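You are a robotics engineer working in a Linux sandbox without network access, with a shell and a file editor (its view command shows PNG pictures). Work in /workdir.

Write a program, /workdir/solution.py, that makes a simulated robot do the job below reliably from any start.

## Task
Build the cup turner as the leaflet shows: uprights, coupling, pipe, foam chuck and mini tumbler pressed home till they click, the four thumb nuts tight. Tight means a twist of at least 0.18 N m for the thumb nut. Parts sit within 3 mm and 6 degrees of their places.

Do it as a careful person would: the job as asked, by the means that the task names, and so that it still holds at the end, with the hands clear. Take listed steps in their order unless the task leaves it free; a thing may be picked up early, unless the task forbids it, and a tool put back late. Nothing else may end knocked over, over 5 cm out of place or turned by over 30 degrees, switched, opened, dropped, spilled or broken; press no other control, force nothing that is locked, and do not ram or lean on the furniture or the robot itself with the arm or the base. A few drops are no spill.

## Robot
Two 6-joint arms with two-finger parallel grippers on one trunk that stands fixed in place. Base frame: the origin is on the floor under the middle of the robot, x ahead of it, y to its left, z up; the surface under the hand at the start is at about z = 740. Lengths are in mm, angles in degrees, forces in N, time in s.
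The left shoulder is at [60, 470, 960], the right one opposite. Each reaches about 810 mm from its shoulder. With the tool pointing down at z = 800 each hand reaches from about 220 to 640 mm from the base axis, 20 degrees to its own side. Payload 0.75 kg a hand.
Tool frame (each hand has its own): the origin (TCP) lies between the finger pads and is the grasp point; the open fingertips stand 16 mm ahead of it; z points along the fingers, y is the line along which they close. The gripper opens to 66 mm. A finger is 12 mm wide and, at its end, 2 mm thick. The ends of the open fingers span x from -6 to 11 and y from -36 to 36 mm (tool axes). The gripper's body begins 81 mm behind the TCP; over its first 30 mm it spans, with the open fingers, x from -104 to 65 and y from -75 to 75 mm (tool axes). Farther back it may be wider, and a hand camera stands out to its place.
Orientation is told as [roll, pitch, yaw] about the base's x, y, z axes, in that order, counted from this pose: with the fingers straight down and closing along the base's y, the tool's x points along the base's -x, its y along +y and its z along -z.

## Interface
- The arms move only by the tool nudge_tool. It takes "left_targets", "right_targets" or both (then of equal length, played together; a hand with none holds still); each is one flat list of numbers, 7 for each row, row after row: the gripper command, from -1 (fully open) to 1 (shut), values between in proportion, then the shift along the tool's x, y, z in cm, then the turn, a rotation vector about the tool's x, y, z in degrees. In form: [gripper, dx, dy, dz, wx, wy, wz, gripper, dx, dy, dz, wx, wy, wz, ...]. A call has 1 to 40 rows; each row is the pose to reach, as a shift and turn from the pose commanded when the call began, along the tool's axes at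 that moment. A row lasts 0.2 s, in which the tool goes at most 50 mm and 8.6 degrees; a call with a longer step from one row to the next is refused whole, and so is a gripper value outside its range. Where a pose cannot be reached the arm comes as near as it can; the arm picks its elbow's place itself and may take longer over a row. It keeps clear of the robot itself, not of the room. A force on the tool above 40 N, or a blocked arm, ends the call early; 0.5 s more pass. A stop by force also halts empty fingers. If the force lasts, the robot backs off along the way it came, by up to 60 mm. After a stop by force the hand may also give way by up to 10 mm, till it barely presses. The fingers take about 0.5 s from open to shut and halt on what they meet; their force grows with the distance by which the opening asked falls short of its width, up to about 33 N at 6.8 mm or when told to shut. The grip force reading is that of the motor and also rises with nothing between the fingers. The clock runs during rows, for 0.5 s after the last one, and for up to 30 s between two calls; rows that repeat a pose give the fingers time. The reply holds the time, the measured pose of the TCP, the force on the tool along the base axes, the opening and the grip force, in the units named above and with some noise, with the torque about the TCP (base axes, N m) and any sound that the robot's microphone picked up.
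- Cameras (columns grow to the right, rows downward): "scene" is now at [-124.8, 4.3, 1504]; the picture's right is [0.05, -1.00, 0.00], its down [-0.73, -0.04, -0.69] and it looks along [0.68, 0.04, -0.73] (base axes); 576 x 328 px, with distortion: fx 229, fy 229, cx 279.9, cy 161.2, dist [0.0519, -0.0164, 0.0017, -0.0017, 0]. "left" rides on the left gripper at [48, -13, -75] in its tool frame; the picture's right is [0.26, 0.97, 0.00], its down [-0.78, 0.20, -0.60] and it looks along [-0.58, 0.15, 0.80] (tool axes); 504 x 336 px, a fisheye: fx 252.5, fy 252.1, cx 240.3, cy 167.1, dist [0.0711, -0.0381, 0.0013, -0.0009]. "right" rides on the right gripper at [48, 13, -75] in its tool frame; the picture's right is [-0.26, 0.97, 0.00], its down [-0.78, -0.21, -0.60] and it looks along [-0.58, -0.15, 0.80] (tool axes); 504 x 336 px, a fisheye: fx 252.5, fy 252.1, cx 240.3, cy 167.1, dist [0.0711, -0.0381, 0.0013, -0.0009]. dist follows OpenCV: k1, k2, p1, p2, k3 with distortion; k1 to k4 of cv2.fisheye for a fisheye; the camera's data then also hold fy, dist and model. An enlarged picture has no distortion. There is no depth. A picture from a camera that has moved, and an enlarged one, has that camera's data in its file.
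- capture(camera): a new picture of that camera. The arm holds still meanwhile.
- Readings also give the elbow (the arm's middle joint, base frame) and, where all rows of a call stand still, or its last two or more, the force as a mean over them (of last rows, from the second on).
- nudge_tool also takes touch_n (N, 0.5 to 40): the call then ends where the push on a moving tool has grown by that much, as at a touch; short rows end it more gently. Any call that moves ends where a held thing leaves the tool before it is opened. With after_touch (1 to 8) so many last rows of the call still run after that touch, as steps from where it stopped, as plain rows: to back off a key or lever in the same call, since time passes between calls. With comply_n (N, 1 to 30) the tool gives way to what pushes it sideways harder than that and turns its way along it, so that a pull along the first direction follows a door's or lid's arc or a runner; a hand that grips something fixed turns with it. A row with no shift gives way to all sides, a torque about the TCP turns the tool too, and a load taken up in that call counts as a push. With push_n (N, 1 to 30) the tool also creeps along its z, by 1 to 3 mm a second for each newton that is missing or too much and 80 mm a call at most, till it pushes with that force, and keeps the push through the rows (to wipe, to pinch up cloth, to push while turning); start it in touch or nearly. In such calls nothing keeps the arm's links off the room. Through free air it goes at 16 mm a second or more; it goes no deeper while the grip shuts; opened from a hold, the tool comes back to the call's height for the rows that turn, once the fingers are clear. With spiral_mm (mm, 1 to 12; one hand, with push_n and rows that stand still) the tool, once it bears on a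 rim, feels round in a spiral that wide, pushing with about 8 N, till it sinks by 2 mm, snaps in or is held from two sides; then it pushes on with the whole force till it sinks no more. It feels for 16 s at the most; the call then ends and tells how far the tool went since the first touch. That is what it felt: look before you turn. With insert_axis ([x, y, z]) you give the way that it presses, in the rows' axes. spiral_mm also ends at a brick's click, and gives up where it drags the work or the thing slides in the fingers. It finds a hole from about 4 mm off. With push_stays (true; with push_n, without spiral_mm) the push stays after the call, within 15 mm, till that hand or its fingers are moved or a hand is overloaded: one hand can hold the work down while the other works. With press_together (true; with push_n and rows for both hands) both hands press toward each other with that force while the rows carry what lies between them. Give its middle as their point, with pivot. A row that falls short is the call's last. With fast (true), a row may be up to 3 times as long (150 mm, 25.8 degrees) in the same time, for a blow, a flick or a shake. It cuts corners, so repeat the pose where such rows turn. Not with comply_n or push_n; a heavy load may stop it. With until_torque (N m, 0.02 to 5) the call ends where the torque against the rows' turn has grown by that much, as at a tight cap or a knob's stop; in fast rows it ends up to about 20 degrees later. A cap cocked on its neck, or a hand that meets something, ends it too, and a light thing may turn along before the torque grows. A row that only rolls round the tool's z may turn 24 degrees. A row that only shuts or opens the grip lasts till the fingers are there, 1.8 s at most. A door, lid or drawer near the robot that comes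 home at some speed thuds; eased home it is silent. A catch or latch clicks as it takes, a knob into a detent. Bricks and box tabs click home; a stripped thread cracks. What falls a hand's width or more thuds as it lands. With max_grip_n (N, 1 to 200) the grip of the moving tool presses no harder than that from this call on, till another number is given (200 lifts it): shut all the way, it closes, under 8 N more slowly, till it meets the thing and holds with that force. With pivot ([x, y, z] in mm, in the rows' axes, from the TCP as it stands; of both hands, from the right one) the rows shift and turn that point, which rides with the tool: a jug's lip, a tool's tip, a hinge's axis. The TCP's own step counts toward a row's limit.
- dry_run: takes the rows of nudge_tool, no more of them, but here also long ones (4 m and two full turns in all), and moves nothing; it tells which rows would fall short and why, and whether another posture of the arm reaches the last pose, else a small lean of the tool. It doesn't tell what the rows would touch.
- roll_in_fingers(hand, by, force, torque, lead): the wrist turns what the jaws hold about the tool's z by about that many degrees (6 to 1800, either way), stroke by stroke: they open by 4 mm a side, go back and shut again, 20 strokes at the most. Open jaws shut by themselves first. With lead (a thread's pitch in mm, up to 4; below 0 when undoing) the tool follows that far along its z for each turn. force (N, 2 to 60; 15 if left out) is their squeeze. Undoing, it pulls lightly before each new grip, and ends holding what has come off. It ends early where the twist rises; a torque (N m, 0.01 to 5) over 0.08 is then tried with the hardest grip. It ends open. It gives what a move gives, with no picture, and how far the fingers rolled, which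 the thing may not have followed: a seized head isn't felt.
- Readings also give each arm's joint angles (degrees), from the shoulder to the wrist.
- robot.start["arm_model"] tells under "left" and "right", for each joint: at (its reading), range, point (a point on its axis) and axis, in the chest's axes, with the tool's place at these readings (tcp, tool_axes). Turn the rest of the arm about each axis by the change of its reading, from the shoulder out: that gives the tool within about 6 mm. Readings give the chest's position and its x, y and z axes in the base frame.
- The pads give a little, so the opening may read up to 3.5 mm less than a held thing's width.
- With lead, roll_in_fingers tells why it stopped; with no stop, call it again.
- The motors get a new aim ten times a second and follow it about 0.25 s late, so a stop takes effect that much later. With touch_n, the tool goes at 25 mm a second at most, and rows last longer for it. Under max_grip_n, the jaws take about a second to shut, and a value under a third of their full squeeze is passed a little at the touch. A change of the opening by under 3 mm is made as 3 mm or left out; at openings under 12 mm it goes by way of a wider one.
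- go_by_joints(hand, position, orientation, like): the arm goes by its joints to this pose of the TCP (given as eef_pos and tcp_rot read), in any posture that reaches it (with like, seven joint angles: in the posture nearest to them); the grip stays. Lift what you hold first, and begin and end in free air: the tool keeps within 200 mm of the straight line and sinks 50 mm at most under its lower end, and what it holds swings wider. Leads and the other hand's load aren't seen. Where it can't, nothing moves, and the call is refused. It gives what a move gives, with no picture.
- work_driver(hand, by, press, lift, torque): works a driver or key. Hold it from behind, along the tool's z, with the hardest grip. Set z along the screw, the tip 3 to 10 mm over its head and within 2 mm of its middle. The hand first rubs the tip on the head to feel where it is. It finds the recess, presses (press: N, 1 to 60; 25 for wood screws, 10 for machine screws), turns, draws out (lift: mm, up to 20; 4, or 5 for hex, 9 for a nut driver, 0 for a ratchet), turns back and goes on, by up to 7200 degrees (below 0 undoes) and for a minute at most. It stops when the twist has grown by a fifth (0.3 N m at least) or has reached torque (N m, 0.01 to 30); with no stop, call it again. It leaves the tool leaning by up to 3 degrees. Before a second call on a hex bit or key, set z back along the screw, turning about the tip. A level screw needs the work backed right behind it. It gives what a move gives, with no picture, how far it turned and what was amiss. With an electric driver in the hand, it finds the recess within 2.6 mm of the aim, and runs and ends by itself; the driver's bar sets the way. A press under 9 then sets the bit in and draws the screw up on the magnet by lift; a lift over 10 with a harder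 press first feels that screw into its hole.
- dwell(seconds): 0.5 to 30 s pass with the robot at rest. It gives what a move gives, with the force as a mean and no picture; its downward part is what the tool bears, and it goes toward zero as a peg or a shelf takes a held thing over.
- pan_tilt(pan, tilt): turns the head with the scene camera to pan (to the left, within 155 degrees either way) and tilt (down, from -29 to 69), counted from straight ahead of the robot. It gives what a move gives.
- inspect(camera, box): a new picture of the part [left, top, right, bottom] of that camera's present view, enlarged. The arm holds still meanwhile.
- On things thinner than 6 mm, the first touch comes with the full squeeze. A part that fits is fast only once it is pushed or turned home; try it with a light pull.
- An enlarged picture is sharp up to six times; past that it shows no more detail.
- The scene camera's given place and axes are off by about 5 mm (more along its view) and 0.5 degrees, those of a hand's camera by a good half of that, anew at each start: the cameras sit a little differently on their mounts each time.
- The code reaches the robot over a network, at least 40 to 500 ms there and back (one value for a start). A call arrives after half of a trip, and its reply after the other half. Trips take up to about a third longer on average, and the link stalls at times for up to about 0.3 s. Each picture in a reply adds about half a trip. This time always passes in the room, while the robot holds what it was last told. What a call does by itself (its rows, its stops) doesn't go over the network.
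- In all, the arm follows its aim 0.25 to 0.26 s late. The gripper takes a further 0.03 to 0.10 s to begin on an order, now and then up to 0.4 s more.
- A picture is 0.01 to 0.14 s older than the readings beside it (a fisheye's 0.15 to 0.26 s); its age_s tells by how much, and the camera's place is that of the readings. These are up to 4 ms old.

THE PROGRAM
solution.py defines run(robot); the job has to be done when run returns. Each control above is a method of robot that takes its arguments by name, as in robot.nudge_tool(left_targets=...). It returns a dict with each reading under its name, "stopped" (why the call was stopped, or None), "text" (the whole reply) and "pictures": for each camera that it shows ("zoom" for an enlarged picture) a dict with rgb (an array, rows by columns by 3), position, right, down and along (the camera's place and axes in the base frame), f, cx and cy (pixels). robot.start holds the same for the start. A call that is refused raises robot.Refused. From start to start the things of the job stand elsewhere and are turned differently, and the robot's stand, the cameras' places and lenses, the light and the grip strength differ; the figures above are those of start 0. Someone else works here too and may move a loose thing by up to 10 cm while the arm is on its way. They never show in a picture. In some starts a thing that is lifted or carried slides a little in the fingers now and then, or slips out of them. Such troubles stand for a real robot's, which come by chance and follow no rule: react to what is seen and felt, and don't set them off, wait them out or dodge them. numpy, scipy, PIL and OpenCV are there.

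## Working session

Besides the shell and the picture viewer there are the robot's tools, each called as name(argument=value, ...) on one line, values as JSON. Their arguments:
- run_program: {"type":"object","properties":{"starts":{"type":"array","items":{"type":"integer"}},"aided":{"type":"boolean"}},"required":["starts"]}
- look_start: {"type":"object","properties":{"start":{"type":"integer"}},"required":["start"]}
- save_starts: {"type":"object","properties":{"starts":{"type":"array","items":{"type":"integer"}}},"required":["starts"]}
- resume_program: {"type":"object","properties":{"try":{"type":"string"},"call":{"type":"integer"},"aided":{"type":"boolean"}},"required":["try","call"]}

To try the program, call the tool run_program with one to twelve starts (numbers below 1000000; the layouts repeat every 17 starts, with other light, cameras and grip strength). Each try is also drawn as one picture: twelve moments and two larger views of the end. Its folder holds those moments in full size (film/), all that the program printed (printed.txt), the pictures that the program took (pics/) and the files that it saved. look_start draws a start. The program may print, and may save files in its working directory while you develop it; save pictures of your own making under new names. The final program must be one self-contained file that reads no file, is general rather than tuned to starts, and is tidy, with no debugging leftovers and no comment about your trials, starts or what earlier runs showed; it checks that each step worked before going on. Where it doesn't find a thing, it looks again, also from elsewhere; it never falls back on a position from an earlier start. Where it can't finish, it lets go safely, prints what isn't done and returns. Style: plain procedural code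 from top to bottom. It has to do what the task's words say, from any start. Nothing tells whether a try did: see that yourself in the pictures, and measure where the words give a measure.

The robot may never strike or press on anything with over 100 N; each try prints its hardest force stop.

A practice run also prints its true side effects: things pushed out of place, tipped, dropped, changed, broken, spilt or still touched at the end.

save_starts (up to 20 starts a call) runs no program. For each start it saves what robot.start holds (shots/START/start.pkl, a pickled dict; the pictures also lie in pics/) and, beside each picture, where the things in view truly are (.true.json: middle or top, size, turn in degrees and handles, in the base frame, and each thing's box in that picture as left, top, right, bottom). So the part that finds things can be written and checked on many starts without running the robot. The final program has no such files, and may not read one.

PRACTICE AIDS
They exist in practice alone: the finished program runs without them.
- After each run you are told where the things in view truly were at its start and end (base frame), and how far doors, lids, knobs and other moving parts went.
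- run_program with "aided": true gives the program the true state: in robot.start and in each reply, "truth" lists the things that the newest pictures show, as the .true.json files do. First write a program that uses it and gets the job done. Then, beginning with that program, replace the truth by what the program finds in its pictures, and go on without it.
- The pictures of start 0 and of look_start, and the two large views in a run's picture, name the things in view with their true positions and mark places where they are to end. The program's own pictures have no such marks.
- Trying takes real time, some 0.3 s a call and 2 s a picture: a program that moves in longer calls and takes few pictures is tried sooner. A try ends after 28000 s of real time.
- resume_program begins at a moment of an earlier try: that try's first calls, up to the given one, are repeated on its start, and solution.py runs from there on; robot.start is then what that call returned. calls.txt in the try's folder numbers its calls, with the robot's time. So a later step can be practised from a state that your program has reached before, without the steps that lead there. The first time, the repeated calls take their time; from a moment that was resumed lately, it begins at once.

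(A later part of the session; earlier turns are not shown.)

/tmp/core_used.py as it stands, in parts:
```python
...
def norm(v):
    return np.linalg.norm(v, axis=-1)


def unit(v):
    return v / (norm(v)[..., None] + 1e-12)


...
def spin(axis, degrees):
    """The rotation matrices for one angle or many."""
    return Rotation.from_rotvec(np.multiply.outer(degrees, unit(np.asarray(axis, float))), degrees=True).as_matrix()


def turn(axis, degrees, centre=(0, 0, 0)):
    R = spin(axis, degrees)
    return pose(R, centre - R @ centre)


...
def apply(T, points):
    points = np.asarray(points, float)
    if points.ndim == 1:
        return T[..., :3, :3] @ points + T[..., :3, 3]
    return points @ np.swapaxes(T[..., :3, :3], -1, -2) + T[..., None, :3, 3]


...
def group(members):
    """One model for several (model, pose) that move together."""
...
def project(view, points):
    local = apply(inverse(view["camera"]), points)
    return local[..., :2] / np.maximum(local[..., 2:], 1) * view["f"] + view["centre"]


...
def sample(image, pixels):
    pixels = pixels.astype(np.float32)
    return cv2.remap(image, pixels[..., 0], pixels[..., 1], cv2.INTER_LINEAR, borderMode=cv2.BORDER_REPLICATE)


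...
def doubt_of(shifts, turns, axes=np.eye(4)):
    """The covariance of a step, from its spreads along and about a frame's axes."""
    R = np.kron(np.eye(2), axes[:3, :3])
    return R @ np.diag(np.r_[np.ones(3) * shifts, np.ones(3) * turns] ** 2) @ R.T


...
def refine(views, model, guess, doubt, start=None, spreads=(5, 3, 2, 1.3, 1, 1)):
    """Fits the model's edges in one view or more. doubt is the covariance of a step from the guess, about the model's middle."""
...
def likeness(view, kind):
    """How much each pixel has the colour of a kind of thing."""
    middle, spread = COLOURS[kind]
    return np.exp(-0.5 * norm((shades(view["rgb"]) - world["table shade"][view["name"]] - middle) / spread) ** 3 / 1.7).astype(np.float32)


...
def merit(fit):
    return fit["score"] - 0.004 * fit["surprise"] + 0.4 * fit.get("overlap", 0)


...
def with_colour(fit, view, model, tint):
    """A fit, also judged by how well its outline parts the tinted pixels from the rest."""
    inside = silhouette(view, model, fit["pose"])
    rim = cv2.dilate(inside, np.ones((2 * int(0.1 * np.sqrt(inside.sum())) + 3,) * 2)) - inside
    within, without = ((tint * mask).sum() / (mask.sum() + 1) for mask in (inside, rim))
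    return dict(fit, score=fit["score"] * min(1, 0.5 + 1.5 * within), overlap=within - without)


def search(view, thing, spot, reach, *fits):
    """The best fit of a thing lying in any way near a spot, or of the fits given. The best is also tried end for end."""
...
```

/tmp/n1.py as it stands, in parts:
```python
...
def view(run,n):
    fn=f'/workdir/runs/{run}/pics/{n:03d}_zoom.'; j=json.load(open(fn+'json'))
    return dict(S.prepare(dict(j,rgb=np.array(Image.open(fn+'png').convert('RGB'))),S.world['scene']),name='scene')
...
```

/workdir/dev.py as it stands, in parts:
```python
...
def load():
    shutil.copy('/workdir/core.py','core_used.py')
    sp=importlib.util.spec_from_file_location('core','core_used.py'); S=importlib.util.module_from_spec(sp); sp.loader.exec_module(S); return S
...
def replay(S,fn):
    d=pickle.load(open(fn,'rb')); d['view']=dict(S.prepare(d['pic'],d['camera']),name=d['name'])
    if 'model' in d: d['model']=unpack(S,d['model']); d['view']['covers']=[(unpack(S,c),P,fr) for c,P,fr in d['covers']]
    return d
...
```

```bash
cd /workdir; grep -h "search" runs/03[5-9]_*/log.txt runs/04*/log.txt | python3 -c "
import sys,re,collections
d=collections.defaultdict(list)
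for l in sys.stdin:
    m=re.search(r'search (.*) (scene|left|right) sc (\S+) su (\S+) ov (\S+)',l)
    if m and float(m.group(3))>=0.3: d[m.group(1),m.group(2)=='scene'].append((float(m.group(5)),float(m.group(3))))
for k,v in sorted(d.items()): 
    v.sort(); print(k,len(v),' '.join('%.2f/%.2f'%x for x in v[:14]))
"; cat /tmp/t2.py; grep -n "roll\|regrip" runs/043_start58/log.txt | sed -n 1,80p
```

```text
('base', False) 2 0.12/0.47 0.14/0.33
('base', True) 48 0.09/0.51 0.14/0.39 0.14/0.39 0.15/0.60 0.18/0.43 0.18/0.43 0.19/0.36 0.19/0.38 0.19/0.38 0.19/0.39 0.19/0.39 0.19/0.39 0.19/0.40 0.19/0.40
('coupling', False) 3 0.45/0.52 0.52/0.38 0.57/0.40
('drip pan', False) 8 0.24/0.68 0.29/0.59 0.31/0.60 0.40/0.73 0.43/0.73 0.45/0.75 0.57/0.43 0.77/0.51
('drip pan', True) 1 0.69/0.79
('foam chuck', False) 19 0.00/0.30 -0.00/0.30 0.00/0.30 0.00/0.30 0.00/0.31 -0.00/0.31 0.00/0.33 0.00/0.33 0.00/0.33 -0.00/0.34 -0.00/0.35 -0.00/0.41 -0.00/0.47 0.32/0.50
('foam chuck', True) 7 0.14/0.37 0.60/0.55 0.71/0.71 0.80/0.46 0.80/0.46 0.81/0.57 0.81/0.58
('leaflet', True) 22 0.05/0.47 0.21/0.34 0.22/0.72 0.27/0.49 0.28/0.91 0.28/0.92 0.34/0.48 0.35/0.78 0.35/0.83 0.43/0.83 0.44/0.78 0.44/0.91 0.45/0.97 0.48/0.86
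('left tray', True) 19 0.22/0.53 0.29/0.66 0.30/0.64 0.32/0.69 0.33/0.67 0.33/0.70 0.36/0.80 0.37/0.70 0.45/0.84 0.47/0.72 0.47/0.84 0.48/0.68 0.49/0.73 0.52/0.68
('motor', False) 19 -0.13/0.30 -0.11/0.41 -0.09/0.32 -0.09/0.46 -0.06/0.31 -0.05/0.46 -0.03/0.45 -0.02/0.36 -0.01/0.33 -0.01/0.33 -0.01/0.33 0.01/0.47 0.05/0.46 0.05/0.46
('motor', True) 4 0.07/0.32 0.08/0.32 0.08/0.32 0.08/0.32
('motor clamp', False) 15 0.25/0.33 0.41/0.92 0.46/0.42 0.49/0.91 0.58/0.92 0.62/0.90 0.62/0.92 0.66/0.90 0.67/0.90 0.68/0.94 0.69/0.93 0.71/0.87 0.72/0.88 0.73/0.91
('motor clamp', True) 20 0.20/0.41 0.26/0.40 0.35/0.80 0.38/0.40 0.41/0.87 0.43/0.73 0.45/0.45 0.45/0.69 0.45/0.77 0.45/0.81 0.45/0.84 0.46/0.86 0.49/0.77 0.50/0.83
('motor upright', False) 16 0.07/0.35 0.14/0.32 0.14/0.33 0.16/0.41 0.20/0.30 0.23/0.46 0.24/0.41 0.24/0.53 0.25/0.40 0.26/0.60 0.27/0.57 0.34/0.62 0.38/0.59 0.48/0.68
('motor upright', True) 24 0.11/0.31 0.17/0.33 0.21/0.58 0.21/0.58 0.24/0.57 0.25/0.59 0.30/0.75 0.32/0.61 0.32/0.64 0.33/0.65 0.33/0.71 0.34/0.72 0.34/0.77 0.37/0.66
('pipe clamp', False) 4 0.00/0.32 0.00/0.34 0.49/0.74 0.53/0.80
('pipe clamp', True) 6 0.02/0.30 0.46/0.77 0.47/0.77 0.49/0.75 0.51/0.80 0.62/0.84
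('pipe upright', False) 1 0.50/0.64
('pipe upright', True) 1 0.38/0.61
('right tray', True) 22 0.15/0.47 0.19/0.50 0.22/0.63 0.24/0.59 0.27/0.48 0.31/0.80 0.32/0.66 0.33/0.49 0.33/0.55 0.34/0.66 0.34/0.79 0.35/0.45 0.35/0.67 0.36/0.67
('thumb nut', False) 102 -0.01/0.30 -0.00/0.34 -0.00/0.39 0.00/0.48 0.01/0.30 0.01/0.49 0.01/0.50 0.04/0.38 0.12/0.31 0.13/0.65 0.16/0.67 0.23/0.32 0.23/0.33 0.23/0.76
('thumb nut', True) 90 -0.03/0.37 -0.02/0.35 -0.01/0.31 -0.01/0.35 -0.01/0.36 -0.01/0.37 -0.00/0.35 -0.00/0.38 -0.00/0.38 0.00/0.42 -0.00/0.44 -0.00/0.45 -0.00/0.48 0.01/0.41
('tumbler', False) 7 0.01/0.48 0.25/0.30 0.32/0.32 0.32/0.33 0.49/0.75 0.50/0.78 0.57/0.63
('tumbler', True) 10 0.20/0.30 0.20/0.31 0.20/0.31 0.23/0.32 0.23/0.33 0.23/0.33 0.23/0.33 0.46/0.70 0.47/0.53 0.65/0.65
('washer', False) 1 0.63/0.43
('washer', True) 1 0.28/0.68
import re,glob
for fn in sorted(glob.glob('runs/03[3-9]*/log.txt')+glob.glob('runs/04*/log.txt')):
    L=open(fn).read().split('\n'); seat=None; seq=[]; out=[]
    for l in L:
        m=re.search(r'=== SEAT (\d+)',l)
        if m:
            if seq: out.append(f"{seat}:"+' '.join(seq))
            seat=m.group(1); seq=[]
        m=re.search(r'roll (\d+) (\w+) j5 \S+ dq \S+ twist (\S+)',l)
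        if m:
            if int(m.group(1))<=10: seq.append(m.group(3).replace('-0.','.'))
            elif m.group(2)=='True': seq.append('S')
            elif seq: seq.append('R')
    if out: print(fn[5:16],' | '.join(out))
print()
import numpy as np
for fn in sorted(glob.glob('runs/03[3-9]*/log.txt')+glob.glob('runs/04*/log.txt')):
    L=open(fn).read().split('\n'); h0=None; snap=False
    for l in L:
        m=re.search(r'=== SEAT (\d+) (.*)',l)
        if m: seat=m.group(2)
        m=re.search(r'hold_down tcp \[(.*?)\] F \[(.*?)\]',l)
        if m: h0=np.array(m.group(1).split(),float); f0=m.group(2)
        if 'heard: snap' in l: snap=True
        m=re.search(r'push n\d+ f(\d+) .* F \[(.*?)\] help \[(.*?)\] \[(.*?)\]',l)
        if m: last=m
        if 'work_in left' in l:
            if h0 is not None: print(fn[5:16],seat[:8],'snap' if snap else 'NO','f',last.group(1),'F',last.group(2).split()[1],'z0',h0[2].round(),'moved',(np.array(last.group(3).split(),float)-h0).round(1),'hF',last.group(4).split(),'F0',f0.split())
            h0=None; snap=False
438:[376 764s]   roll 20 False j5 -53.5 dq -0.3 twist -0.05 w 26.1 [441.1 139.6 904.3]
439:[377 767s]   roll 204 False j5 149.5 dq -0.7 twist -0.02 w 26.1 [440.5 139.5 903.6]
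440:[378 771s]   regrip z 903.3 want 904.8
441:[379 775s]   roll 299 False j5 148.4 dq -0.7 twist -0.02 w 26.1 [440.5 140.4 902.7]
442:[380 779s]   regrip z 903.6 want 904.8
443:[381 782s]   roll 300 False j5 148.7 dq -0.6 twist -0.02 w 26.1 [440.9 141.4 902.9]
444:[382 786s]   regrip z 903.7 want 904.8
445:[383 790s]   roll 300 False j5 148.1 dq -1.1 twist -0.02 w 26.1 [441.  141.3 903.9]
446:[384 794s]   regrip z 904.1 want 904.8
447:[385 799s]   roll 300 False j5 148.3 dq -1.0 twist -0.02 w 26.1 [441.3 141.6 904.3]
448:[386 802s]   regrip z 904.6 want 904.8
449:[387 806s]   roll 300 False j5 148.3 dq -0.7 twist -0.06 w 26.1 [441.9 141.9 905.1]
450:[388 810s]   regrip z 904.5 want 904.8
451:[389 814s]   roll 300 False j5 148.3 dq -0.7 twist -0.01 w 26.1 [441.5 142.  905.1]
452:[390 818s]   regrip z 905.3 want 904.8
454:[392 822s]   roll 300 True j5 -8.7 dq -0.8 twist 0.13 w 26.1 [442.5 142.4 904.7]
455:[393 824s]   regrip z 906.5 want 904.8
456:[394 826s]   roll 10 False j5 -120.2 dq -2.3 twist -0.23 w 26.1 [443.5 141.2 907.2]
457:[395 828s]   roll 10 False j5 -110.7 dq -2.8 twist -0.35 w 26.1 [443.4 141.1 907.3]
509:[460 970s]   roll 20 False j5 -0.6 dq -0.4 twist -0.06 w 26.1 [364.4 141.2 905.5]
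510:[461 973s]   roll 151 False j5 149.7 dq -0.7 twist 0.01 w 26.1 [363.3 141.6 905.1]
511:[462 976s]   regrip z 905.3 want 904.2
512:[463 980s]   roll 299 False j5 148.5 dq -0.9 twist -0.05 w 26.1 [364.  141.8 905.2]
513:[464 984s]   regrip z 905.7 want 904.2
514:[465 988s]   roll 300 False j5 148.4 dq -0.7 twist 0.02 w 26.1 [363.6 142.2 905.4]
515:[466 992s]   regrip z 905.7 want 904.2
516:[467 996s]   roll 300 False j5 149.0 dq -0.6 twist -0.02 w 26.1 [364.7 142.1 905.7]
517:[468 1000s]   regrip z 906.0 want 904.2
518:[469 1004s]   roll 300 False j5 148.6 dq -1.0 twist -0.06 w 26.1 [365.1 142.6 905.5]
519:[470 1008s]   regrip z 905.8 want 904.2
520:[471 1012s]   roll 300 False j5 148.4 dq -0.9 twist -0.01 w 26.1 [364.1 142.3 905.8]
521:[472 1016s]   regrip z 906.3 want 904.2
522:[473 1020s]   roll 300 False j5 148.2 dq -1.0 twist 0.02 w 26.1 [364.9 142.2 905.4]
523:[474 1024s]   regrip z 906.3 want 904.2
525:[476 1028s]   roll 300 True j5 50.8 dq -0.8 twist 0.07 w 26.1 [364.1 142.5 906. ]
526:[479 1034s]   regrip z 906.4 want 904.2
527:[480 1036s]   roll 10 False j5 -121.5 dq -1.5 twist -0.29 w 26.1 [366.4 140.7 907.3]
528:[481 1037s]   roll 4 False j5 -117.3 dq -1.3 twist -0.24 w 26.1 [366.4 141.8 906.6]
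529:[482 1039s]   roll 9 False j5 -109.1 dq -1.8 twist -0.38 w 26.1 [366.9 142.1 906.4]
714:[663 1382s]   roll 20 False j5 -23.8 dq -0.4 twist -0.04 w 26.1 [446.4 -53.8 890.5]
715:[664 1385s]   roll 174 False j5 149.6 dq -0.8 twist -0.04 w 26.1 [447.4 -53.4 890. ]
716:[665 1388s]   regrip z 891.5 want 890.4
717:[666 1392s]   roll 299 False j5 148.3 dq -0.8 twist -0.05 w 26.1 [446.5 -53.  890.7]
718:[669 1399s]   regrip z 891.7 want 890.4
719:[670 1403s]   roll 300 False j5 149.2 dq -0.8 twist -0.02 w 26.1 [446.9 -53.  890.9]
720:[671 1406s]   regrip z 891.7 want 890.4
721:[672 1411s]   roll 299 False j5 148.2 dq -0.9 twist 0.01 w 26.1 [445.4 -54.5 887.3]
722:[673 1415s]   regrip z 891.1 want 890.4
723:[674 1419s]   roll 300 False j5 148.3 dq -0.9 twist -0.05 w 26.1 [446.9 -53.2 890.5]
724:[675 1423s]   regrip z 891.4 want 890.4
725:[676 1427s]   roll 300 False j5 148.8 dq -0.7 twist -0.01 w 26.1 [447.  -53.6 890.1]
726:[677 1431s]   regrip z 891.4 want 890.4
727:[678 1435s]   roll 300 False j5 148.1 dq -0.9 twist -0.02 w 26.1 [447.  -53.  890.2]
728:[679 1439s]   regrip z 892.6 want 890.4
730:[681 1443s]   roll 300 True j5 24.6 dq -2.1 twist 0.02 w 26.1 [446.3 -53.9 892.5]
731:[684 1449s]   regrip z 888.5 want 890.4
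732:[685 1451s]   roll 10 False j5 -148.8 dq -1.1 twist -0.24 w 26.1 [448.2 -52.4 889.6]
733:[686 1452s]   roll 9 False j5 -140.6 dq -1.4 twist -0.21 w 26.1 [447.7 -52.4 889.6]
734:[687 1454s]   roll 10 False j5 -130.2 dq -1.0 twist -0.21 w 26.1 [447.1 -51.7 892. ]
735:[688 1455s]   roll 10 False j5 -120.3 dq -1.0 twist -0.24 w 26.1 [447.  -52.  893.4]
736:[689 1457s]   roll 9 False j5 -111.6 dq -1.1 twist -0.20 w 26.1 [447.5 -51.2 895. ]
737:[690 1458s]   roll 10 False j5 -101.3 dq -0.8 twist -0.14 w 26.1 [447.7 -51.  894.6]
738:[691 1460s]   roll 10 False j5 -91.5 dq -0.9 twist -0.21 w 26.1 [447.  -50.5 893.1]
739:[692 1461s]   roll 10 False j5 -81.6 dq -1.0 twist -0.21 w 26.1 [446.4 -50.6 891.1]
740:[693 1463s]   roll 10 False j5 -71.6 dq -1.0 twist -0.26 w 26.1 [445.2 -49.1 893.3]
741:[694 1467s]   roll 222 False j5 150.3 dq -0.6 twist -0.09 w 26.1 [449.6 -52.5 892.9]
742:[698 1476s]   regrip z 893.3 want 890.4
744:[700 1478s]   roll 298 True j5 -147.1 dq -1.6 twist 0.08 w 26.1 [450.  -48.  894.8]
745:[703 1482s]   regrip z 889.7 want 890.4
746:[704 1484s]   roll 10 False j5 -140.7 dq -1.7 twist -0.35 w 26.1 [455.4 -46.5 890. ]
```

```bash
cd /workdir; grep "search foam chuck \(left\|right\)" runs/03[5-9]_*/log.txt runs/04*/log.txt | cut -c1-170 | head -40;  grep "search motor \(left\|right\|scene\)" runs/03[5-9]_*/log.txt runs/04*/log.txt | cut -c1-170 | head -40; python /tmp/t2.py
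```

```text
runs/035_start19/log.txt:[917 2026s]   #372 search foam chuck right sc 0.01 su -12 ov 0.00 [ 483.3 -181.5  775.4] up [-1.0, -0.0, -0.0] 0.6s
runs/035_start19/log.txt:[929 2044s]   #377 search foam chuck right sc 0.50 su 0 ov 0.32 [ 478.2 -112.3  788.1] up [1.0, -0.0, 0.07] 0.8s
runs/035_start19/log.txt:[943 2078s]   #384 search foam chuck right sc 0.16 su 6 ov 0.34 [ 469.2 -112.7  791.4] up [1.0, -0.03, 0.07] 1.0s
runs/035_start19/log.txt:[954 2098s]   #389 search foam chuck right sc 0.09 su 0 ov 0.18 [ 492.5 -116.5  783. ] up [1.0, -0.01, 0.01] 0.9s
runs/035_start19/log.txt:[965 2116s]   #394 search foam chuck right sc 0.06 su 0 ov 0.12 [ 500.4 -107.6  787.6] up [1.0, 0.0, -0.01] 1.0s
runs/035_start24/log.txt:[1067 2368s]   #441 search foam chuck right sc 0.06 su -12 ov -0.00 [ 585.3 -382.6  776.8] up [-1.0, 0.0, 0.01] 0.9s
runs/035_start24/log.txt:[1084 2392s]   #450 search foam chuck right sc 0.28 su 0 ov 0.00 [ 525.  -338.1  782.8] up [1.0, 0.01, -0.0] 1.1s
runs/035_start24/log.txt:[1085 2392s]   #451 search foam chuck right sc 0.02 su 0 ov 0.00 [ 773.8 -215.5  761.3] up [1.0, -0.01, 0.01] 0.2s
runs/035_start24/log.txt:[1086 2392s]   #452 search foam chuck right sc 0.21 su 0 ov 0.00 [534.1 -86.1 761.4] up [1.0, -0.0, 0.01] 0.9s
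runs/035_start24/log.txt:[1087 2392s]   #453 search foam chuck right sc 0.13 su 0 ov 0.00 [ 843.5 -372.4  761.7] up [1.0, 0.01, 0.04] 0.6s
runs/035_start24/log.txt:[1088 2392s]   #454 search foam chuck right sc 0.07 su 0 ov -0.00 [ 777.  -423.7  761.9] up [1.0, -0.0, -0.07] 1.0s
runs/035_start24/log.txt:[1092 2408s]   #455 search foam chuck left sc 0.09 su 1 ov 0.00 [572.6 434.7 765.8] up [1.0, 0.0, -0.07] 0.8s
runs/035_start24/log.txt:[1093 2408s]   #456 search foam chuck left sc 0.14 su 0 ov 0.00 [531.6 438.6 761.3] up [1.0, -0.0, 0.02] 0.7s
runs/035_start24/log.txt:[1094 2408s]   #457 search foam chuck left sc 0.08 su 0 ov 0.00 [709.6 368.3 765.9] up [1.0, 0.03, -0.02] 0.9s
runs/035_start24/log.txt:[1095 2408s]   #458 search foam chuck left sc 0.08 su 0 ov 0.00 [663.4 437.  761.3] up [1.0, -0.01, 0.0] 0.6s
runs/035_start24/log.txt:[1096 2408s]   #459 search foam chuck left sc 0.12 su 0 ov 0.00 [377.6 211.  761.5] up [1.0, 0.0, 0.01] 0.7s
runs/035_start24/log.txt:[1097 2408s]   #460 search foam chuck left sc 0.03 su 0 ov 0.00 [424.8  -9.4 772.9] up [1.0, -0.0, 0.02] 0.6s
runs/035_start24/log.txt:[1101 2424s]   #461 search foam chuck right sc 0.07 su 0 ov -0.05 [769.3 139.8 761.6] up [1.0, 0.03, -0.07] 0.6s
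runs/035_start24/log.txt:[1102 2424s]   #462 search foam chuck right sc 0.04 su 0 ov 0.00 [725.4  68.5 761.2] up [1.0, 0.0, -0.03] 0.9s
runs/035_start24/log.txt:[1103 2424s]   #463 search foam chuck right sc 0.24 su 0 ov 0.00 [370.8 -90.7 783. ] up [1.0, -0.0, 0.0] 0.9s
runs/035_start24/log.txt:[1104 2424s]   #464 search foam chuck right sc 0.17 su 1 ov 0.00 [516.  -24.5 781.5] up [1.0, 0.0, 0.0] 1.0s
runs/035_start24/log.txt:[1105 2424s]   #465 search foam chuck right sc 0.41 su 1 ov -0.00 [487.3 -67.3 782.1] up [1.0, -0.01, -0.02] 0.8s
runs/035_start24/log.txt:[1109 2440s]   #466 search foam chuck left sc 0.08 su 0 ov 0.00 [381.8 536.1 761.5] up [1.0, 0.02, 0.01] 0.9s
runs/035_start24/log.txt:[1110 2440s]   #467 search foam chuck left sc 0.01 su 0 ov 0.00 [679.5 484.9 761.3] up [1.0, -0.0, -0.02] 0.8s
runs/035_start24/log.txt:[1111 2440s]   #468 search foam chuck left sc 0.06 su 0 ov 0.00 [381.8 515.3 761.5] up [1.0, -0.0, 0.01] 0.9s
runs/035_start24/log.txt:[1112 2440s]   #469 search foam chuck left sc 0.01 su 0 ov 0.00 [534.2 484.3 761.7] up [1.0, -0.01, -0.01] 0.8s
runs/035_start24/log.txt:[1113 2440s]   #470 search foam chuck left sc 0.01 su 0 ov 0.00 [536.8 494.8 761.1] up [1.0, 0.0, -0.01] 0.8s
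runs/035_start24/log.txt:[1114 2440s]   #471 search foam chuck left sc 0.11 su 0 ov 0.00 [493.  615.6 761.6] up [1.0, 0.0, 0.02] 0.9s
runs/035_start24/log.txt:[1118 2458s]   #472 search foam chuck right sc 0.13 su 1 ov -0.00 [ 385.  -473.5  770.3] up [0.99, 0.01, 0.14] 1.1s
runs/035_start24/log.txt:[1119 2458s]   #473 search foam chuck right sc 0.31 su 1 ov 0.00 [ 381.1 -443.9  769.9] up [0.99, 0.0, 0.16] 0.9s
runs/035_start24/log.txt:[1120 2458s]   #474 search foam chuck right sc 0.47 su 2 ov -0.00 [ 481.3 -142.8  783.4] up [0.99, 0.01, -0.16] 0.8s
runs/035_start24/log.txt:[1121 2458s]   #475 search foam chuck right sc 0.07 su 0 ov 0.00 [ 766.8 -422.2  761.6] up [1.0, 0.0, 0.01] 0.8s
runs/035_start24/log.txt:[1122 2458s]   #476 search foam chuck right sc 0.14 su 1 ov 0.00 [ 821.5 -373.6  760.7] up [-0.08, -0.13, -0.99] 0.6s
runs/035_start24/log.txt:[1123 2458s]   #477 search foam chuck right sc 0.26 su 1 ov 0.00 [ 521.8 -342.6  783.2] up [0.99, 0.01, 0.16] 1.1s
runs/035_start38/log.txt:[1689 3127s]   #486 search foam chuck right sc 0.05 su -12 ov -0.00 [ 553.8 -301.1  777.4] up [-1.0, 0.0, -0.0] 0.5s
runs/035_start38/log.txt:[1706 3148s]   #495 search foam chuck right sc 0.25 su 2 ov 0.00 [ 754.1 -143.8  761.2] up [1.0, -0.0, 0.04] 0.2s
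runs/035_start38/log.txt:[1707 3148s]   #496 search foam chuck right sc 0.23 su 0 ov 0.00 [ 824.8 -401.1  761.6] up [1.0, 0.0, 0.04] 0.6s
runs/035_start38/log.txt:[1708 3148s]   #497 search foam chuck right sc 0.17 su 0 ov 0.00 [ 336.  -178.9  761.4] up [1.0, -0.01, -0.01] 0.7s
runs/035_start38/log.txt:[1709 3148s]   #498 search foam chuck right sc 0.04 su 0 ov 0.00 [707.9 -88.3 761.9] up [1.0, -0.0, 0.0] 0.2s
runs/035_start38/log.txt:[1710 3148s]   #499 search foam chuck right sc 0.11 su 1 ov -0.00 [394.2 -57.1 782.2] up [0.99, 0.0, -0.1] 0.5s
runs/035_start22/log.txt:[210 370s]   #133 search motor scene sc 0.19 su 2 ov 0.08 [408.5 363.3 772.9] up [0.99, 0.0, -0.15] 1.4s
runs/035_start22/log.txt:[211 370s]   #134 search motor scene sc 0.16 su 0 ov 0.27 [592.3 363.5 773.7] up [1.0, -0.0, 0.02] 1.3s
runs/035_start22/log.txt:[212 370s]   #135 search motor scene sc 0.32 su 0 ov 0.08 [622.4 390.4 775.4] up [0.72, -0.02, -0.69] 1.2s
runs/035_start22/log.txt:[213 370s]   #136 search motor scene sc 0.16 su 0 ov 0.20 [410.9 493.7 773.3] up [1.0, 0.0, -0.05] 1.4s
runs/035_start22/log.txt:[214 370s]   #137 search motor scene sc 0.21 su 1 ov 0.31 [387.1 506.3 765.5] up [0.73, 0.05, -0.69] 1.2s
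runs/035_start22/log.txt:[215 370s]   #138 search motor scene sc 0.24 su 0 ov 0.28 [388.5 454.5 765.7] up [0.7, 0.03, -0.71] 1.1s
runs/035_start22/log.txt:[218 385s]   #139 search motor left sc 0.00 su 0 ov 0.25 [634.  558.5 776.3] up [0.69, 0.0, -0.72] 0.9s
runs/035_start22/log.txt:[219 385s]   #140 search motor left sc 0.00 su 0 ov 0.24 [644.9 504.5 785.9] up [1.0, 0.0, 0.0] 0.9s
runs/035_start22/log.txt:[220 385s]   #141 search motor left sc 0.00 su 0 ov -0.06 [524.3 381.1 773.4] up [1.0, 0.0, 0.0] 1.1s
runs/035_start22/log.txt:[221 385s]   #142 search motor left sc 0.00 su 0 ov 0.19 [481.2 352.  765.8] up [0.69, 0.0, -0.72] 1.1s
runs/035_start22/log.txt:[222 385s]   #143 search motor left sc 0.26 su 2 ov 0.19 [641.9 375.4 781.9] up [0.79, -0.05, -0.6] 1.0s
runs/035_start22/log.txt:[223 385s]   #144 search motor left sc 0.00 su 0 ov 0.20 [556.6 733.2 764.9] up [1.0, 0.0, 0.0] 0.6s
runs/035_start22/log.txt:[227 400s]   #145 search motor left sc 0.00 su 0 ov 0.29 [726.1 186.2 764.9] up [1.0, 0.0, 0.0] 0.9s
runs/035_start22/log.txt:[228 400s]   #146 search motor left sc 0.00 su 0 ov 0.15 [567.  266.  764.9] up [1.0, 0.0, 0.0] 1.0s
runs/035_start22/log.txt:[229 400s]   #147 search motor left sc 0.00 su 0 ov 0.19 [688.3 272.1 764.9] up [1.0, 0.0, 0.0] 0.7s
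runs/035_start22/log.txt:[230 400s]   #148 search motor left sc 0.00 su 0 ov 0.15 [351.5 393.8 756.8] up [0.69, 0.0, -0.72] 0.4s
runs/035_start22/log.txt:[231 400s]   #149 search motor left sc 0.00 su 0 ov 0.12 [583.9 361.2 773.4] up [1.0, 0.0, 0.0] 0.9s
runs/035_start22/log.txt:[232 400s]   #150 search motor left sc 0.31 su 1 ov 0.28 [ 610.6 -105.7  770.4] up [0.69, -0.06, -0.73] 1.1s
runs/035_start22/log.txt:[236 412s]   #151 search motor right sc 0.13 su 0 ov 0.21 [ 444.9 -111.7  777.6] up [1.0, -0.01, -0.03] 1.1s
runs/035_start22/log.txt:[237 412s]   #152 search motor right sc 0.08 su 0 ov 0.23 [ 620.4 -189.1  765.9] up [0.68, -0.03, -0.73] 1.2s
runs/035_start22/log.txt:[238 412s]   #153 search motor right sc 0.12 su 0 ov 0.21 [ 542.2 -101.8  773.3] up [1.0, -0.01, -0.05] 1.6s
runs/035_start22/log.txt:[239 412s]   #154 search motor right sc 0.46 su 0 ov 0.05 [ 477.  -256.1  786.8] up [1.0, -0.0, -0.01] 1.2s
runs/035_start22/log.txt:[240 412s]   #155 search motor right sc 0.17 su 0 ov 0.07 [ 424.9 -176.3  773.3] up [1.0, -0.01, -0.06] 1.2s
runs/035_start22/log.txt:[241 412s]   #156 search motor right sc 0.25 su 1 ov -0.09 [ 498.6 -235.2  786.5] up [1.0, -0.0, 0.01] 1.5s
runs/035_start22/log.txt:[245 429s]   #157 search motor left sc 0.00 su 0 ov 0.26 [492.2 500.3 765.8] up [0.69, 0.0, -0.72] 1.0s
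runs/035_start22/log.txt:[246 429s]   #158 search motor left sc 0.11 su 0 ov 0.20 [479.3 364.6 773.5] up [1.0, -0.02, 0.04] 1.5s
runs/035_start22/log.txt:[247 429s]   #159 search motor left sc 0.10 su 0 ov 0.11 [531.6 378.2 791.2] up [1.0, 0.0, -0.02] 1.4s
runs/035_start22/log.txt:[248 429s]   #160 search motor left sc 0.20 su 0 ov 0.08 [621.9 397.7 780.9] up [0.72, 0.02, -0.69] 1.5s
runs/035_start22/log.txt:[249 429s]   #161 search motor left sc 0.00 su 0 ov 0.24 [557.6 605.9 764.9] up [1.0, 0.0, 0.0] 0.9s
runs/035_start22/log.txt:[250 429s]   #162 search motor left sc 0.33 su 1 ov -0.01 [628.5 475.1 784.7] up [1.0, 0.01, -0.06] 1.2s
runs/035_start22/log.txt:[254 447s]   #163 search motor right sc 0.26 su 0 ov 0.00 [ 472.1 -300.   785.8] up [1.0, -0.0, -0.05] 1.6s
runs/035_start22/log.txt:[255 447s]   #164 search motor right sc 0.16 su 0 ov 0.17 [ 401.5 -207.1  776.9] up [1.0, -0.0, 0.07] 1.6s
runs/035_start22/log.txt:[256 447s]   #165 search motor right sc 0.28 su 0 ov -0.05 [ 473.3 -290.6  785.8] up [1.0, -0.0, -0.05] 1.7s
runs/035_start22/log.txt:[257 447s]   #166 search motor right sc 0.09 su 0 ov 0.08 [ 535.7 -148.   781.3] up [1.0, 0.0, -0.0] 1.4s
runs/035_start22/log.txt:[258 447s]   #167 search motor right sc 0.17 su 0 ov -0.00 [447.7 -99.2 765.6] up [0.63, 0.01, -0.78] 1.1s
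runs/035_start22/log.txt:[259 447s]   #168 search motor right sc 0.11 su 0 ov 0.21 [ 618.1 -300.3  765.4] up [0.69, 0.01, -0.72] 1.3s
runs/035_start22/log.txt:[262 478s]   #170 search motor right sc 0.20 su 0 ov 0.15 [ 466.8 -260.1  777.9] up [0.71, -0.02, -0.7] 1.4s
runs/035_start22/log.txt:[271 485s]   #173 search motor scene sc 0.19 su 2 ov 0.08 [408.6 363.3 772.9] up [0.99, 0.0, -0.15] 1.3s
runs/035_start22/log.txt:[272 485s]   #174 search motor scene sc 0.17 su 0 ov 0.26 [594.5 363.6 773.3] up [1.0, -0.0, -0.02] 1.2s
runs/035_start22/log.txt:[273 485s]   #175 search motor scene sc 0.32 su 0 ov 0.08 [622.4 390.5 775.4] up [0.72, -0.02, -0.69] 1.2s
035_start19 9:S .25 .27 .34 S .43 S .55 | 10:S .20 .31 .40 S .43 S .52 S .64 | 16:S .21 .30 .34 S .41
035_start24 9:S .29 .26 .36 S .47 S .59 S .43 | 10:S .27 .30 .33 .41 S .48 S .54 S .61 S .66 | 16:S .31 .23 .67 | 17:S .28 .57
035_start38 9:S .25 .37 S .44 S .52 S .59 | 10:S .26 .26 .38 S .46 S .52 S .64 | 16:S .23 .27 .39 S .48 S .54 S .56 | 17:S .25 .36
036_start17 9:S .22 .33 S .45 S .53 S .64 | 10:S .25 .34 S .38 S .49 S .59 | 16:S .28 .30 .35 S .43 S .47
036_start26 9:S .21 .22 .36 S .47 S .56 S .60 | 10:S .25 .34 S .43 S .54 S .62
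036_start31 9:S .21 .32 .38 S .48 S .55 | 10:S .30 .31 .37 S .46 S .57 S .60 | 16:S .25 .33 S .46 S .47 | 17:S .16 .24 .31 .37 S .44 S .53 S .58
037_start41 9:S .23 .32 .42 | 10:S .20 .35 | 16:S .14 .23 .23 .50 | 17:S .19 .30 .34
037_start42 9:S .19 .27 .37 | 10:S .25 .30 .35 | 16:S .21 .30 .33 .41 | 17:S .28 .34
037_start43 9:S .22 .33 .39 | 10:S .25 .33 .39
037_start47 9:S .22 .27 .38 | 10:S .24 .27 .37 | 16:S .21 .30 .35
041_start44 9:S .25 .32 .36 | 10:S .22 .33 .32 .33 | 16:S .26 .32 .38 | 17:S .27 .27 .40
041_start45 9:S .25 .33 .32 .40 | 10:S .20 .27 .37 | 16:S .24 .33 | 17:S .25 .31 .38
041_start46 9:S .27 .28 .27 .45 | 10:S .19 .31 .33 | 16:S .21 .31 .37 | 17:S .26 .32 .35
041_start49 9:S .18 .32 .37 | 10:S .23 .43 | 16:S .23 .36 | 17:S .23 .30 .37
043_start58 9:S .23 .35 | 10:S .29 .24 .38 | 16:S .24 .21 .21 .24 .20 .14 .21 .21 .26 R S .35
043_start64 9:S .22 .29 .34 | 10:S .26 .29 .32 .41 | 16:S .18 .25 .30 .35 | 17:S .21 .30 .37
043_start65 9:S .20 .31 .36 | 10:S .20 .29 .34 | 16:S .26 .30 .29 .35

035_start19 coupling snap f 16 F -18.7 z0 777.0 moved [0.1 0.  0.1] hF ['0.2', '12.1', '22.6'] F0 ['-0.8', '-3.9', '19.6']
035_start19 pipe snap f 0 F -22.3 z0 778.0 moved [0.4 0.6 0. ] hF ['0.2', '2.', '25.2'] F0 ['2.2', '-0.2', '23.4']
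035_start24 coupling snap f 12 F -21.4 z0 777.0 moved [-0.4 -2.7  0. ] hF ['0.', '9.1', '16.4'] F0 ['-0.3', '0.3', '16.9']
035_start24 pipe snap f 0 F -13.2 z0 889.0 moved [ 0.   0.9 -0.3] hF ['1.7', '-0.8', '17.6'] F0 ['3.3', '-2.3', '17.1']
035_start24 tumbler NO f 0 F -3.6 z0 894.0 moved [-0.5  0.6 -0.2] hF ['3.5', '-3.2', '19.4'] F0 ['3.8', '-2.', '19.2']
035_start24 tumbler NO f 28 F -25.4 z0 894.0 moved [ -6.9 -13.8   0. ] hF ['7.', '12.5', '19.7'] F0 ['4.', '-4.3', '20.2']
035_start24 tumbler NO f 4 F -9.5 z0 894.0 moved [ 0.1  0.  -0.1] hF ['1.9', '1.9', '18.8'] F0 ['-0.9', '3.', '16.7']
035_start38 coupling snap f 12 F -19.1 z0 778.0 moved [-0.6 -1.7 -0.2] hF ['1.2', '10.1', '16.2'] F0 ['3.4', '2.1', '21.6']
035_start38 pipe snap f 4 F -17.2 z0 777.0 moved [ 0.4 -0.4  0. ] hF ['-0.8', '5.3', '23.5'] F0 ['2.7', '1.', '24.6']
035_start38 tumbler NO f 0 F -5.5 z0 894.0 moved [-0.4  0.3  0. ] hF ['3.1', '-2.5', '19.7'] F0 ['4.4', '-2.8', '23.6']
035_start38 tumbler NO f 24 F -37.4 z0 894.0 moved [-0.2 -1.2 -0.1] hF ['1.2', '18.1', '21.2'] F0 ['3.5', '-1.9', '26.1']
035_start38 tumbler NO f 4 F -12.8 z0 894.0 moved [ 0.   0.4 -0.2] hF ['0.', '5.8', '25.7'] F0 ['1.5', '-0.3', '26.2']
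036_start17 coupling snap f 16 F -18.2 z0 778.0 moved [-0.2 -1.1 -0.1] hF ['0.4', '12.6', '21.6'] F0 ['-1.', '-2.', '16.7']
036_start17 pipe snap f 4 F -9.3 z0 776.0 moved [ 0.4  0.2 -0.1] hF ['3.5', '0.9', '25.6'] F0 ['1.2', '-1.1', '23.1']
036_start26 coupling snap f 16 F -12. z0 778.0 moved [-0.5 -4.7  0.3] hF ['-2.', '12.1', '18.7'] F0 ['0.5', '3.9', '21.1']
036_start26 pipe snap f 8 F -23.6 z0 777.0 moved [ 0.2  0.  -0.1] hF ['-1.6', '7.2', '26.4'] F0 ['1.7', '-2.2', '22.3']
036_start26 foam chu snap f 0 F -15. z0 893.0 moved [0.2 0.5 0.1] hF ['1.6', '-1.3', '21.6'] F0 ['2.5', '-3.8', '23.7']
036_start26 tumbler snap f 20 F -19.6 z0 893.0 moved [ 0.3 -0.6 -0.2] hF ['1.2', '13.9', '24.8'] F0 ['-0.7', '0.2', '19.8']
036_start31 coupling snap f 12 F -22.9 z0 777.0 moved [-0.3 -0.5  0. ] hF ['-0.3', '9.9', '18.2'] F0 ['3.1', '1.6', '19.3']
036_start31 pipe snap f 12 F -26.7 z0 775.0 moved [-4.1 -3.5 -0.1] hF ['1.1', '9.1', '22.9'] F0 ['1.7', '-1.2', '20.9']
036_start31 foam chu snap f 4 F -17. z0 893.0 moved [ 0.   0.4 -0.2] hF ['3.3', '1.5', '24.3'] F0 ['3.2', '-3.2', '20.3']
036_start31 tumbler snap f 16 F -23.3 z0 893.0 moved [ 0.2  0.1 -0.3] hF ['3.4', '9.9', '23.8'] F0 ['1.8', '-3.5', '21.3']
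037_start41 coupling snap f 16 F -12.6 z0 777.0 moved [-0.7 -0.6  0. ] hF ['0.', '11.5', '19.'] F0 ['2.', '1.2', '19.4']
037_start41 pipe snap f 4 F -5.9 z0 890.0 moved [ 0.1  0.2 -0.1] hF ['3.', '2.6', '24.5'] F0 ['0.4', '-1.1', '23.4']
037_start41 foam chu snap f 8 F -15.6 z0 893.0 moved [-0.1  0.2  0. ] hF ['0.3', '9.7', '20.'] F0 ['5.7', '-7.1', '20.1']
037_start41 tumbler snap f 20 F -24. z0 893.0 moved [-0.9 -2.4 -0.1] hF ['0.', '14.7', '16.9'] F0 ['0.8', '-1.4', '17.']
037_start42 coupling snap f 16 F -10.7 z0 778.0 moved [-0.5 -0.9 -0.1] hF ['-0.1', '12.6', '19.6'] F0 ['3.2', '4.3', '22.5']
037_start42 pipe snap f 4 F 0.7 z0 891.0 moved [ 0.   0.2 -0.1] hF ['2.4', '3.6', '23.1'] F0 ['1.7', '0.4', '21.7']
037_start42 foam chu snap f 4 F -15.8 z0 894.0 moved [-0.2  0.1  0.1] hF ['2.5', '4.7', '22.1'] F0 ['2.5', '-1.5', '23.']
037_start42 tumbler snap f 16 F -20.1 z0 894.0 moved [-0.1  0.   0. ] hF ['2.2', '12.6', '23.5'] F0 ['1.2', '-1.8', '21.8']
037_start43 coupling snap f 12 F -17.9 z0 778.0 moved [-0.3 -0.2  0.1] hF ['5.4', '17.2', '19.2'] F0 ['1.2', '0.8', '19.4']
037_start43 pipe snap f 0 F -24.8 z0 775.0 moved [ 0.   0.5 -0.1] hF ['2.8', '0.9', '24.1'] F0 ['5.6', '-1.6', '24.1']
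037_start47 coupling snap f 16 F -15.6 z0 780.0 moved [-0.5 -3.5 -0.1] hF ['1.', '12.5', '20.6'] F0 ['6.5', '8.', '18.9']
037_start47 pipe snap f 16 F -20.8 z0 781.0 moved [-0.4 -5.4 -0.6] hF ['2.4', '13.1', '20.8'] F0 ['7.7', '8.6', '17.3']
037_start47 foam chu snap f 4 F -18.1 z0 894.0 moved [ 0.   0.1 -0.1] hF ['1.', '5.5', '21.'] F0 ['3.3', '-1.8', '20.6']
037_start47 tumbler snap f 16 F -16.9 z0 894.0 moved [-0.3  0.1 -0.1] hF ['-3.2', '15.1', '18.8'] F0 ['4.5', '-1.9', '20.7']
041_start44 coupling snap f 12 F -19.2 z0 778.0 moved [-0.5 -1.5  0.1] hF ['4.5', '15.9', '20.1'] F0 ['-1.1', '-1.5', '19.6']
041_start44 pipe snap f 8 F -22.1 z0 891.0 moved [ 0.1  0.4 -0.1] hF ['1.3', '5.3', '22.9'] F0 ['3.3', '-0.5', '22.2']
041_start44 foam chu snap f 8 F -22. z0 894.0 moved [-0.1  0.  -0.1] hF ['2.5', '6.3', '25.9'] F0 ['1.4', '-1.6', '19.']
041_start44 tumbler NO f 16 F -26.8 z0 894.0 moved [0.1 0.3 0.2] hF ['1.8', '12.1', '28.'] F0 ['3.6', '-1.7', '22.3']
041_start44 tumbler snap f 12 F -16. z0 894.0 moved [ 0.   0.2 -0.1] hF ['0.3', '9.', '24.1'] F0 ['-0.3', '-0.6', '18.1']
041_start45 coupling snap f 16 F -14.1 z0 777.0 moved [-0.8 -7.1  0.2] hF ['0.3', '12.7', '19.1'] F0 ['1.1', '3.1', '20.']
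041_start45 pipe snap f 16 F -21.5 z0 777.0 moved [-0.2 -4.3 -0.1] hF ['-0.8', '7.8', '22.1'] F0 ['0.', '0.', '17.2']
041_start45 foam chu snap f 4 F -13.4 z0 893.0 moved [ 0.   0.1 -0.1] hF ['2.4', '3.3', '21.7'] F0 ['2.5', '-0.6', '19.2']
041_start45 tumbler snap f 12 F -24.4 z0 893.0 moved [0.2 0.1 0. ] hF ['2.9', '10.5', '23.'] F0 ['2.8', '-1.1', '19.']
041_start46 coupling snap f 12 F -16.3 z0 778.0 moved [-0.5 -1.9  0.3] hF ['0.4', '10.6', '17.3'] F0 ['-4.', '-6.', '18.8']
041_start46 pipe snap f 0 F -30. z0 891.0 moved [ 0.3  0.7 -0.1] hF ['0.7', '0.9', '22.5'] F0 ['2.', '-1.4', '23.4']
041_start46 foam chu snap f 12 F -13.3 z0 895.0 moved [-0.2  0.2  0.1] hF ['2.1', '6.1', '26.3'] F0 ['3.5', '-2.5', '23.9']
041_start46 tumbler snap f 20 F -27. z0 895.0 moved [ 0.1 -0.1  0. ] hF ['2.2', '13.', '26.6'] F0 ['3.3', '-3.9', '24.4']
041_start49 coupling snap f 12 F -13. z0 778.0 moved [-0.4 -0.7 -0.2] hF ['2.9', '15.9', '20.6'] F0 ['6.', '7.9', '21.4']
041_start49 pipe snap f 0 F -20.8 z0 890.0 moved [ 0.1  0.4 -0.1] hF ['-0.4', '2.9', '22.6'] F0 ['-0.8', '1.8', '24.2']
041_start49 foam chu snap f 4 F -2.1 z0 893.0 moved [-0.2  0.1  0. ] hF ['1.7', '4.7', '20.7'] F0 ['2.', '0.', '22.6']
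041_start49 tumbler snap f 16 F -21.8 z0 894.0 moved [0.  0.2 0. ] hF ['2.', '12.9', '24.7'] F0 ['1.5', '-0.4', '17.4']
043_start58 coupling snap f 16 F -23.5 z0 777.0 moved [-1.2 -2.2  0. ] hF ['3.4', '15.2', '17.8'] F0 ['5.8', '6.2', '18.9']
043_start58 pipe snap f 0 F -15.7 z0 890.0 moved [-0.7  0.5 -0.1] hF ['1.5', '0.2', '21.7'] F0 ['3.2', '-1.', '22.2']
043_start64 coupling snap f 16 F -15.8 z0 779.0 moved [  0.5 -11.2  -2.6] hF ['-0.2', '6.6', '20.9'] F0 ['7.2', '9.2', '16.']
043_start64 pipe NO f 12 F -8.5 z0 777.0 moved [ -0.6 -19.4 -26.9] hF ['-0.9', '2.4', '4.7'] F0 ['-1.', '0.6', '15.9']
043_start64 pipe NO f 0 F -7.4 z0 737.0 moved [-1.6 -2.1 -2.8] hF ['-0.9', '-0.9', '0.6'] F0 ['0.9', '1.1', '1.2']
043_start64 pipe NO f 0 F -7.5 z0 739.0 moved [-1.2 -0.1 -1.5] hF ['-1.8', '-0.2', '4.9'] F0 ['-1.7', '-1.5', '4.1']
043_start64 pipe snap f 12 F -16.4 z0 779.0 moved [-0.9 -4.9 -0.6] hF ['-2.8', '7.', '20.'] F0 ['2.2', '4.', '16.1']
043_start64 foam chu snap f 4 F -19.3 z0 893.0 moved [ 0.   0.2 -0.1] hF ['0.6', '5.9', '22.2'] F0 ['3.', '-1.6', '23.5']
043_start64 tumbler NO f 28 F -33.8 z0 893.0 moved [-1.1 -6.6  0.1] hF ['4.8', '14.2', '20.8'] F0 ['3.6', '-1.3', '19.4']
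043_start64 tumbler NO f 28 F -28.4 z0 893.0 moved [ 0.4 -1.2 -0.1] hF ['1.5', '20.3', '24.9'] F0 ['3.7', '-2.6', '23.2']
043_start64 tumbler NO f 28 F -33.6 z0 893.0 moved [ 0.1 -0.9 -0.1] hF ['5.3', '19.9', '25.8'] F0 ['6.', '-2.9', '19.9']
043_start64 tumbler NO f 28 F -29.4 z0 893.0 moved [-28.7 -45.4 -18.9] hF ['5.7', '18.4', '22.3'] F0 ['5.8', '-3.1', '22.5']
043_start64 tumbler NO f 0 F -5.8 z0 869.0 moved [-0.4 -0.5 -0.5] hF ['4.', '-2.2', '14.'] F0 ['4.7', '-4.2', '16.8']
043_start64 tumbler NO f 0 F -4.4 z0 868.0 moved [-0.1 -0.1 -0.2] hF ['1.3', '-1.2', '11.2'] F0 ['0.4', '-0.6', '9.5']
043_start65 coupling snap f 12 F -21.2 z0 777.0 moved [-0.3 -1.2  0.1] hF ['1.2', '14.', '22.1'] F0 ['2.7', '2.5', '24.5']
043_start65 pipe snap f 8 F -25.5 z0 775.0 moved [-4.4 -3.5 -0.4] hF ['2.7', '5.4', '22.2'] F0 ['2.8', '-1.8', '21.8']
043_start65 foam chu snap f 8 F -14.7 z0 893.0 moved [ 0.1  0.  -0.1] hF ['-0.1', '10.', '20.9'] F0 ['0.9', '-0.9', '19.5']
043_start65 tumbler snap f 20 F -22.8 z0 893.0 moved [-0.2  0.1  0. ] hF ['2.2', '13.9', '22.'] F0 ['6.4', '-7.2', '23.3']
```

```bash
cd /workdir; cat > /tmp/t5.py <<'E'
import sys; sys.path.insert(0,'/workdir'); import dev,numpy as np,cv2,glob,re,pickle
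import os; os.chdir('/tmp')
S=dev.load(); k='tumbler'; M=S.MODELS[k]
def contrast(view,T,tint):
    out=S.unit(np.cross(np.cross(T[:3,2],view['camera'][:3,3]-T[:3,3]),T[:3,2]))
    ring=27*S.spin(T[:3,2],np.linspace(-55,55,12))@out
    a=S.sample(tint,S.project(view,S.apply(T,np.outer([2,77],S.Z))[:,None]+ring)).mean(1)
    return a[1]-a[0],a
res={}; ims=[]
for run in sorted(glob.glob('/workdir/runs/03[67]*')+glob.glob('/workdir/runs/04[13]*')):
    if not os.path.exists(run+'/state_0.pkl') or not os.path.exists(run+'/ov'): continue
    w,a,_=pickle.load(open(run+'/state_0.pkl','rb')); S.world.update(w); S.arms.update(a)
    L=open(run+'/log.txt').read().split('\n')
    for i,l in enumerate(L):
        m=re.search(r'#(\d+) (?:search )?(.*) (left|right|scene) sc (\S+)',l)
        if not m or m.group(2)!=k or float(m.group(4))<0.4 or any('held seen' in x for x in L[i+1:i+3]): continue
        n=int(m.group(1))
        if not os.path.exists(f'{run}/ov/{n:03d}.pkl'): continue
        d=dev.replay(S,f'{run}/ov/{n:03d}.pkl'); T=d['fit']['pose']; v=d['view']
        F=S.turn(S.Z,180,S.apply(T,M['middle']))@T
        if '043_start64' in run and n>=256: T,F=F,T
        tint=S.likeness(v,k); out=[]
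        for P in (T,F):
            f=S.refine([v],M,P,S.doubt_of((8,8,3),(5,5,10)),None,(7,5,4,3,2,1.5,1,1)); f=S.with_colour(f,v,M,tint); out.append((S.merit(f),*contrast(v,f['pose'],tint)))
        print(run[-11:],n,v['name'],'dm %.2f'%(out[0][0]-out[1][0]),'contrast %.2f %.2f'%(out[0][1],out[1][1]),out[0][2].round(2).tolist())
        c=S.project(v,S.apply(T,M['middle'])); r=1.3*M['radius']*v['f']/S.norm(T[:3,3]-v['camera'][:3,3])
        ims.append(cv2.resize(cv2.getRectSubPix(d['pic']['rgb'],(int(2*r),int(2*r)),tuple(map(float,c))),(160,160))[...,::-1])
ims+=[ims[0]*0]*(-len(ims)%10)
cv2.imwrite('/tmp/m.jpg',np.vstack([np.hstack(ims[i:i+10]) for i in range(0,len(ims),10)]))
E
python /tmp/t5.py
```

```text
036_start17 54 scene dm -0.05 contrast 0.18 -0.00 [0.1899999976158142, 0.3700000047683716]
036_start25 53 scene dm -0.05 contrast 0.21 0.02 [0.17000000178813934, 0.3700000047683716]
036_start26 53 scene dm -0.05 contrast 0.19 0.00 [0.17000000178813934, 0.3700000047683716]
036_start26 352 right dm 0.03 contrast -0.18 0.05 [0.75, 0.5699999928474426]
036_start31 53 scene dm -0.09 contrast 0.13 -0.02 [0.28999999165534973, 0.41999998688697815]
036_start31 433 right dm 0.08 contrast 0.35 -0.14 [0.05000000074505806, 0.4000000059604645]
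037_start41 53 scene dm -0.09 contrast 0.18 0.04 [0.1899999976158142, 0.36000001430511475]
037_start41 333 right dm 0.11 contrast 0.39 -0.11 [0.18000000715255737, 0.5699999928474426]
037_start42 53 scene dm -0.05 contrast 0.29 -0.07 [0.15000000596046448, 0.4399999976158142]
037_start42 290 right dm 0.10 contrast -0.10 0.13 [0.4699999988079071, 0.3700000047683716]
037_start43 54 scene dm -0.03 contrast 0.24 0.04 [0.15000000596046448, 0.38999998569488525]
037_start47 53 scene dm -0.07 contrast 0.28 -0.03 [0.09000000357627869, 0.36000001430511475]
037_start47 219 right dm 0.21 contrast 0.24 0.09 [0.10000000149011612, 0.3499999940395355]
037_start47 342 right dm 0.15 contrast 0.38 0.23 [0.14000000059604645, 0.5199999809265137]
037_start47 343 right dm 0.14 contrast 0.27 0.14 [0.1599999964237213, 0.4300000071525574]
041_start44 53 scene dm -0.04 contrast 0.22 0.02 [0.1599999964237213, 0.3799999952316284]
041_start44 334 right dm 0.13 contrast 0.50 -0.11 [0.07999999821186066, 0.5799999833106995]
041_start45 54 scene dm 0.00 contrast 0.18 -0.13 [0.17000000178813934, 0.3499999940395355]
041_start45 286 right dm 0.15 contrast 0.39 0.15 [0.18000000715255737, 0.5699999928474426]
041_start46 53 scene dm -0.05 contrast 0.25 -0.15 [0.03999999910593033, 0.30000001192092896]
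041_start46 300 right dm 0.14 contrast 0.62 -0.56 [0.009999999776482582, 0.6299999952316284]
041_start49 53 scene dm -0.04 contrast 0.32 -0.01 [0.09000000357627869, 0.4099999964237213]
041_start49 324 right dm 0.10 contrast 0.62 -0.23 [0.029999999329447746, 0.6399999856948853]
043_start58 54 scene dm -0.07 contrast 0.20 0.02 [0.18000000715255737, 0.3799999952316284]
043_start64 53 scene dm -0.05 contrast 0.26 -0.08 [0.09000000357627869, 0.3499999940395355]
043_start64 251 right dm 0.18 contrast 0.49 0.15 [0.07999999821186066, 0.5699999928474426]
043_start64 254 scene dm -0.11 contrast 0.33 -0.13 [0.03999999910593033, 0.3700000047683716]
043_start64 255 right dm -0.05 contrast 0.43 -0.11 [0.10000000149011612, 0.5199999809265137]
043_start64 256 right dm -0.05 contrast 0.43 -0.11 [0.09000000357627869, 0.5199999809265137]
043_start64 257 right dm -0.01 contrast 0.63 -0.03 [0.029999999329447746, 0.6700000166893005]
043_start64 377 right dm 0.01 contrast 0.81 0.10 [0.029999999329447746, 0.8299999833106995]
043_start65 53 scene dm -0.06 contrast 0.23 0.00 [0.10999999940395355, 0.3499999940395355]
043_start65 416 right dm 0.08 contrast 0.47 -0.27 [0.05999999865889549, 0.5299999713897705]
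```

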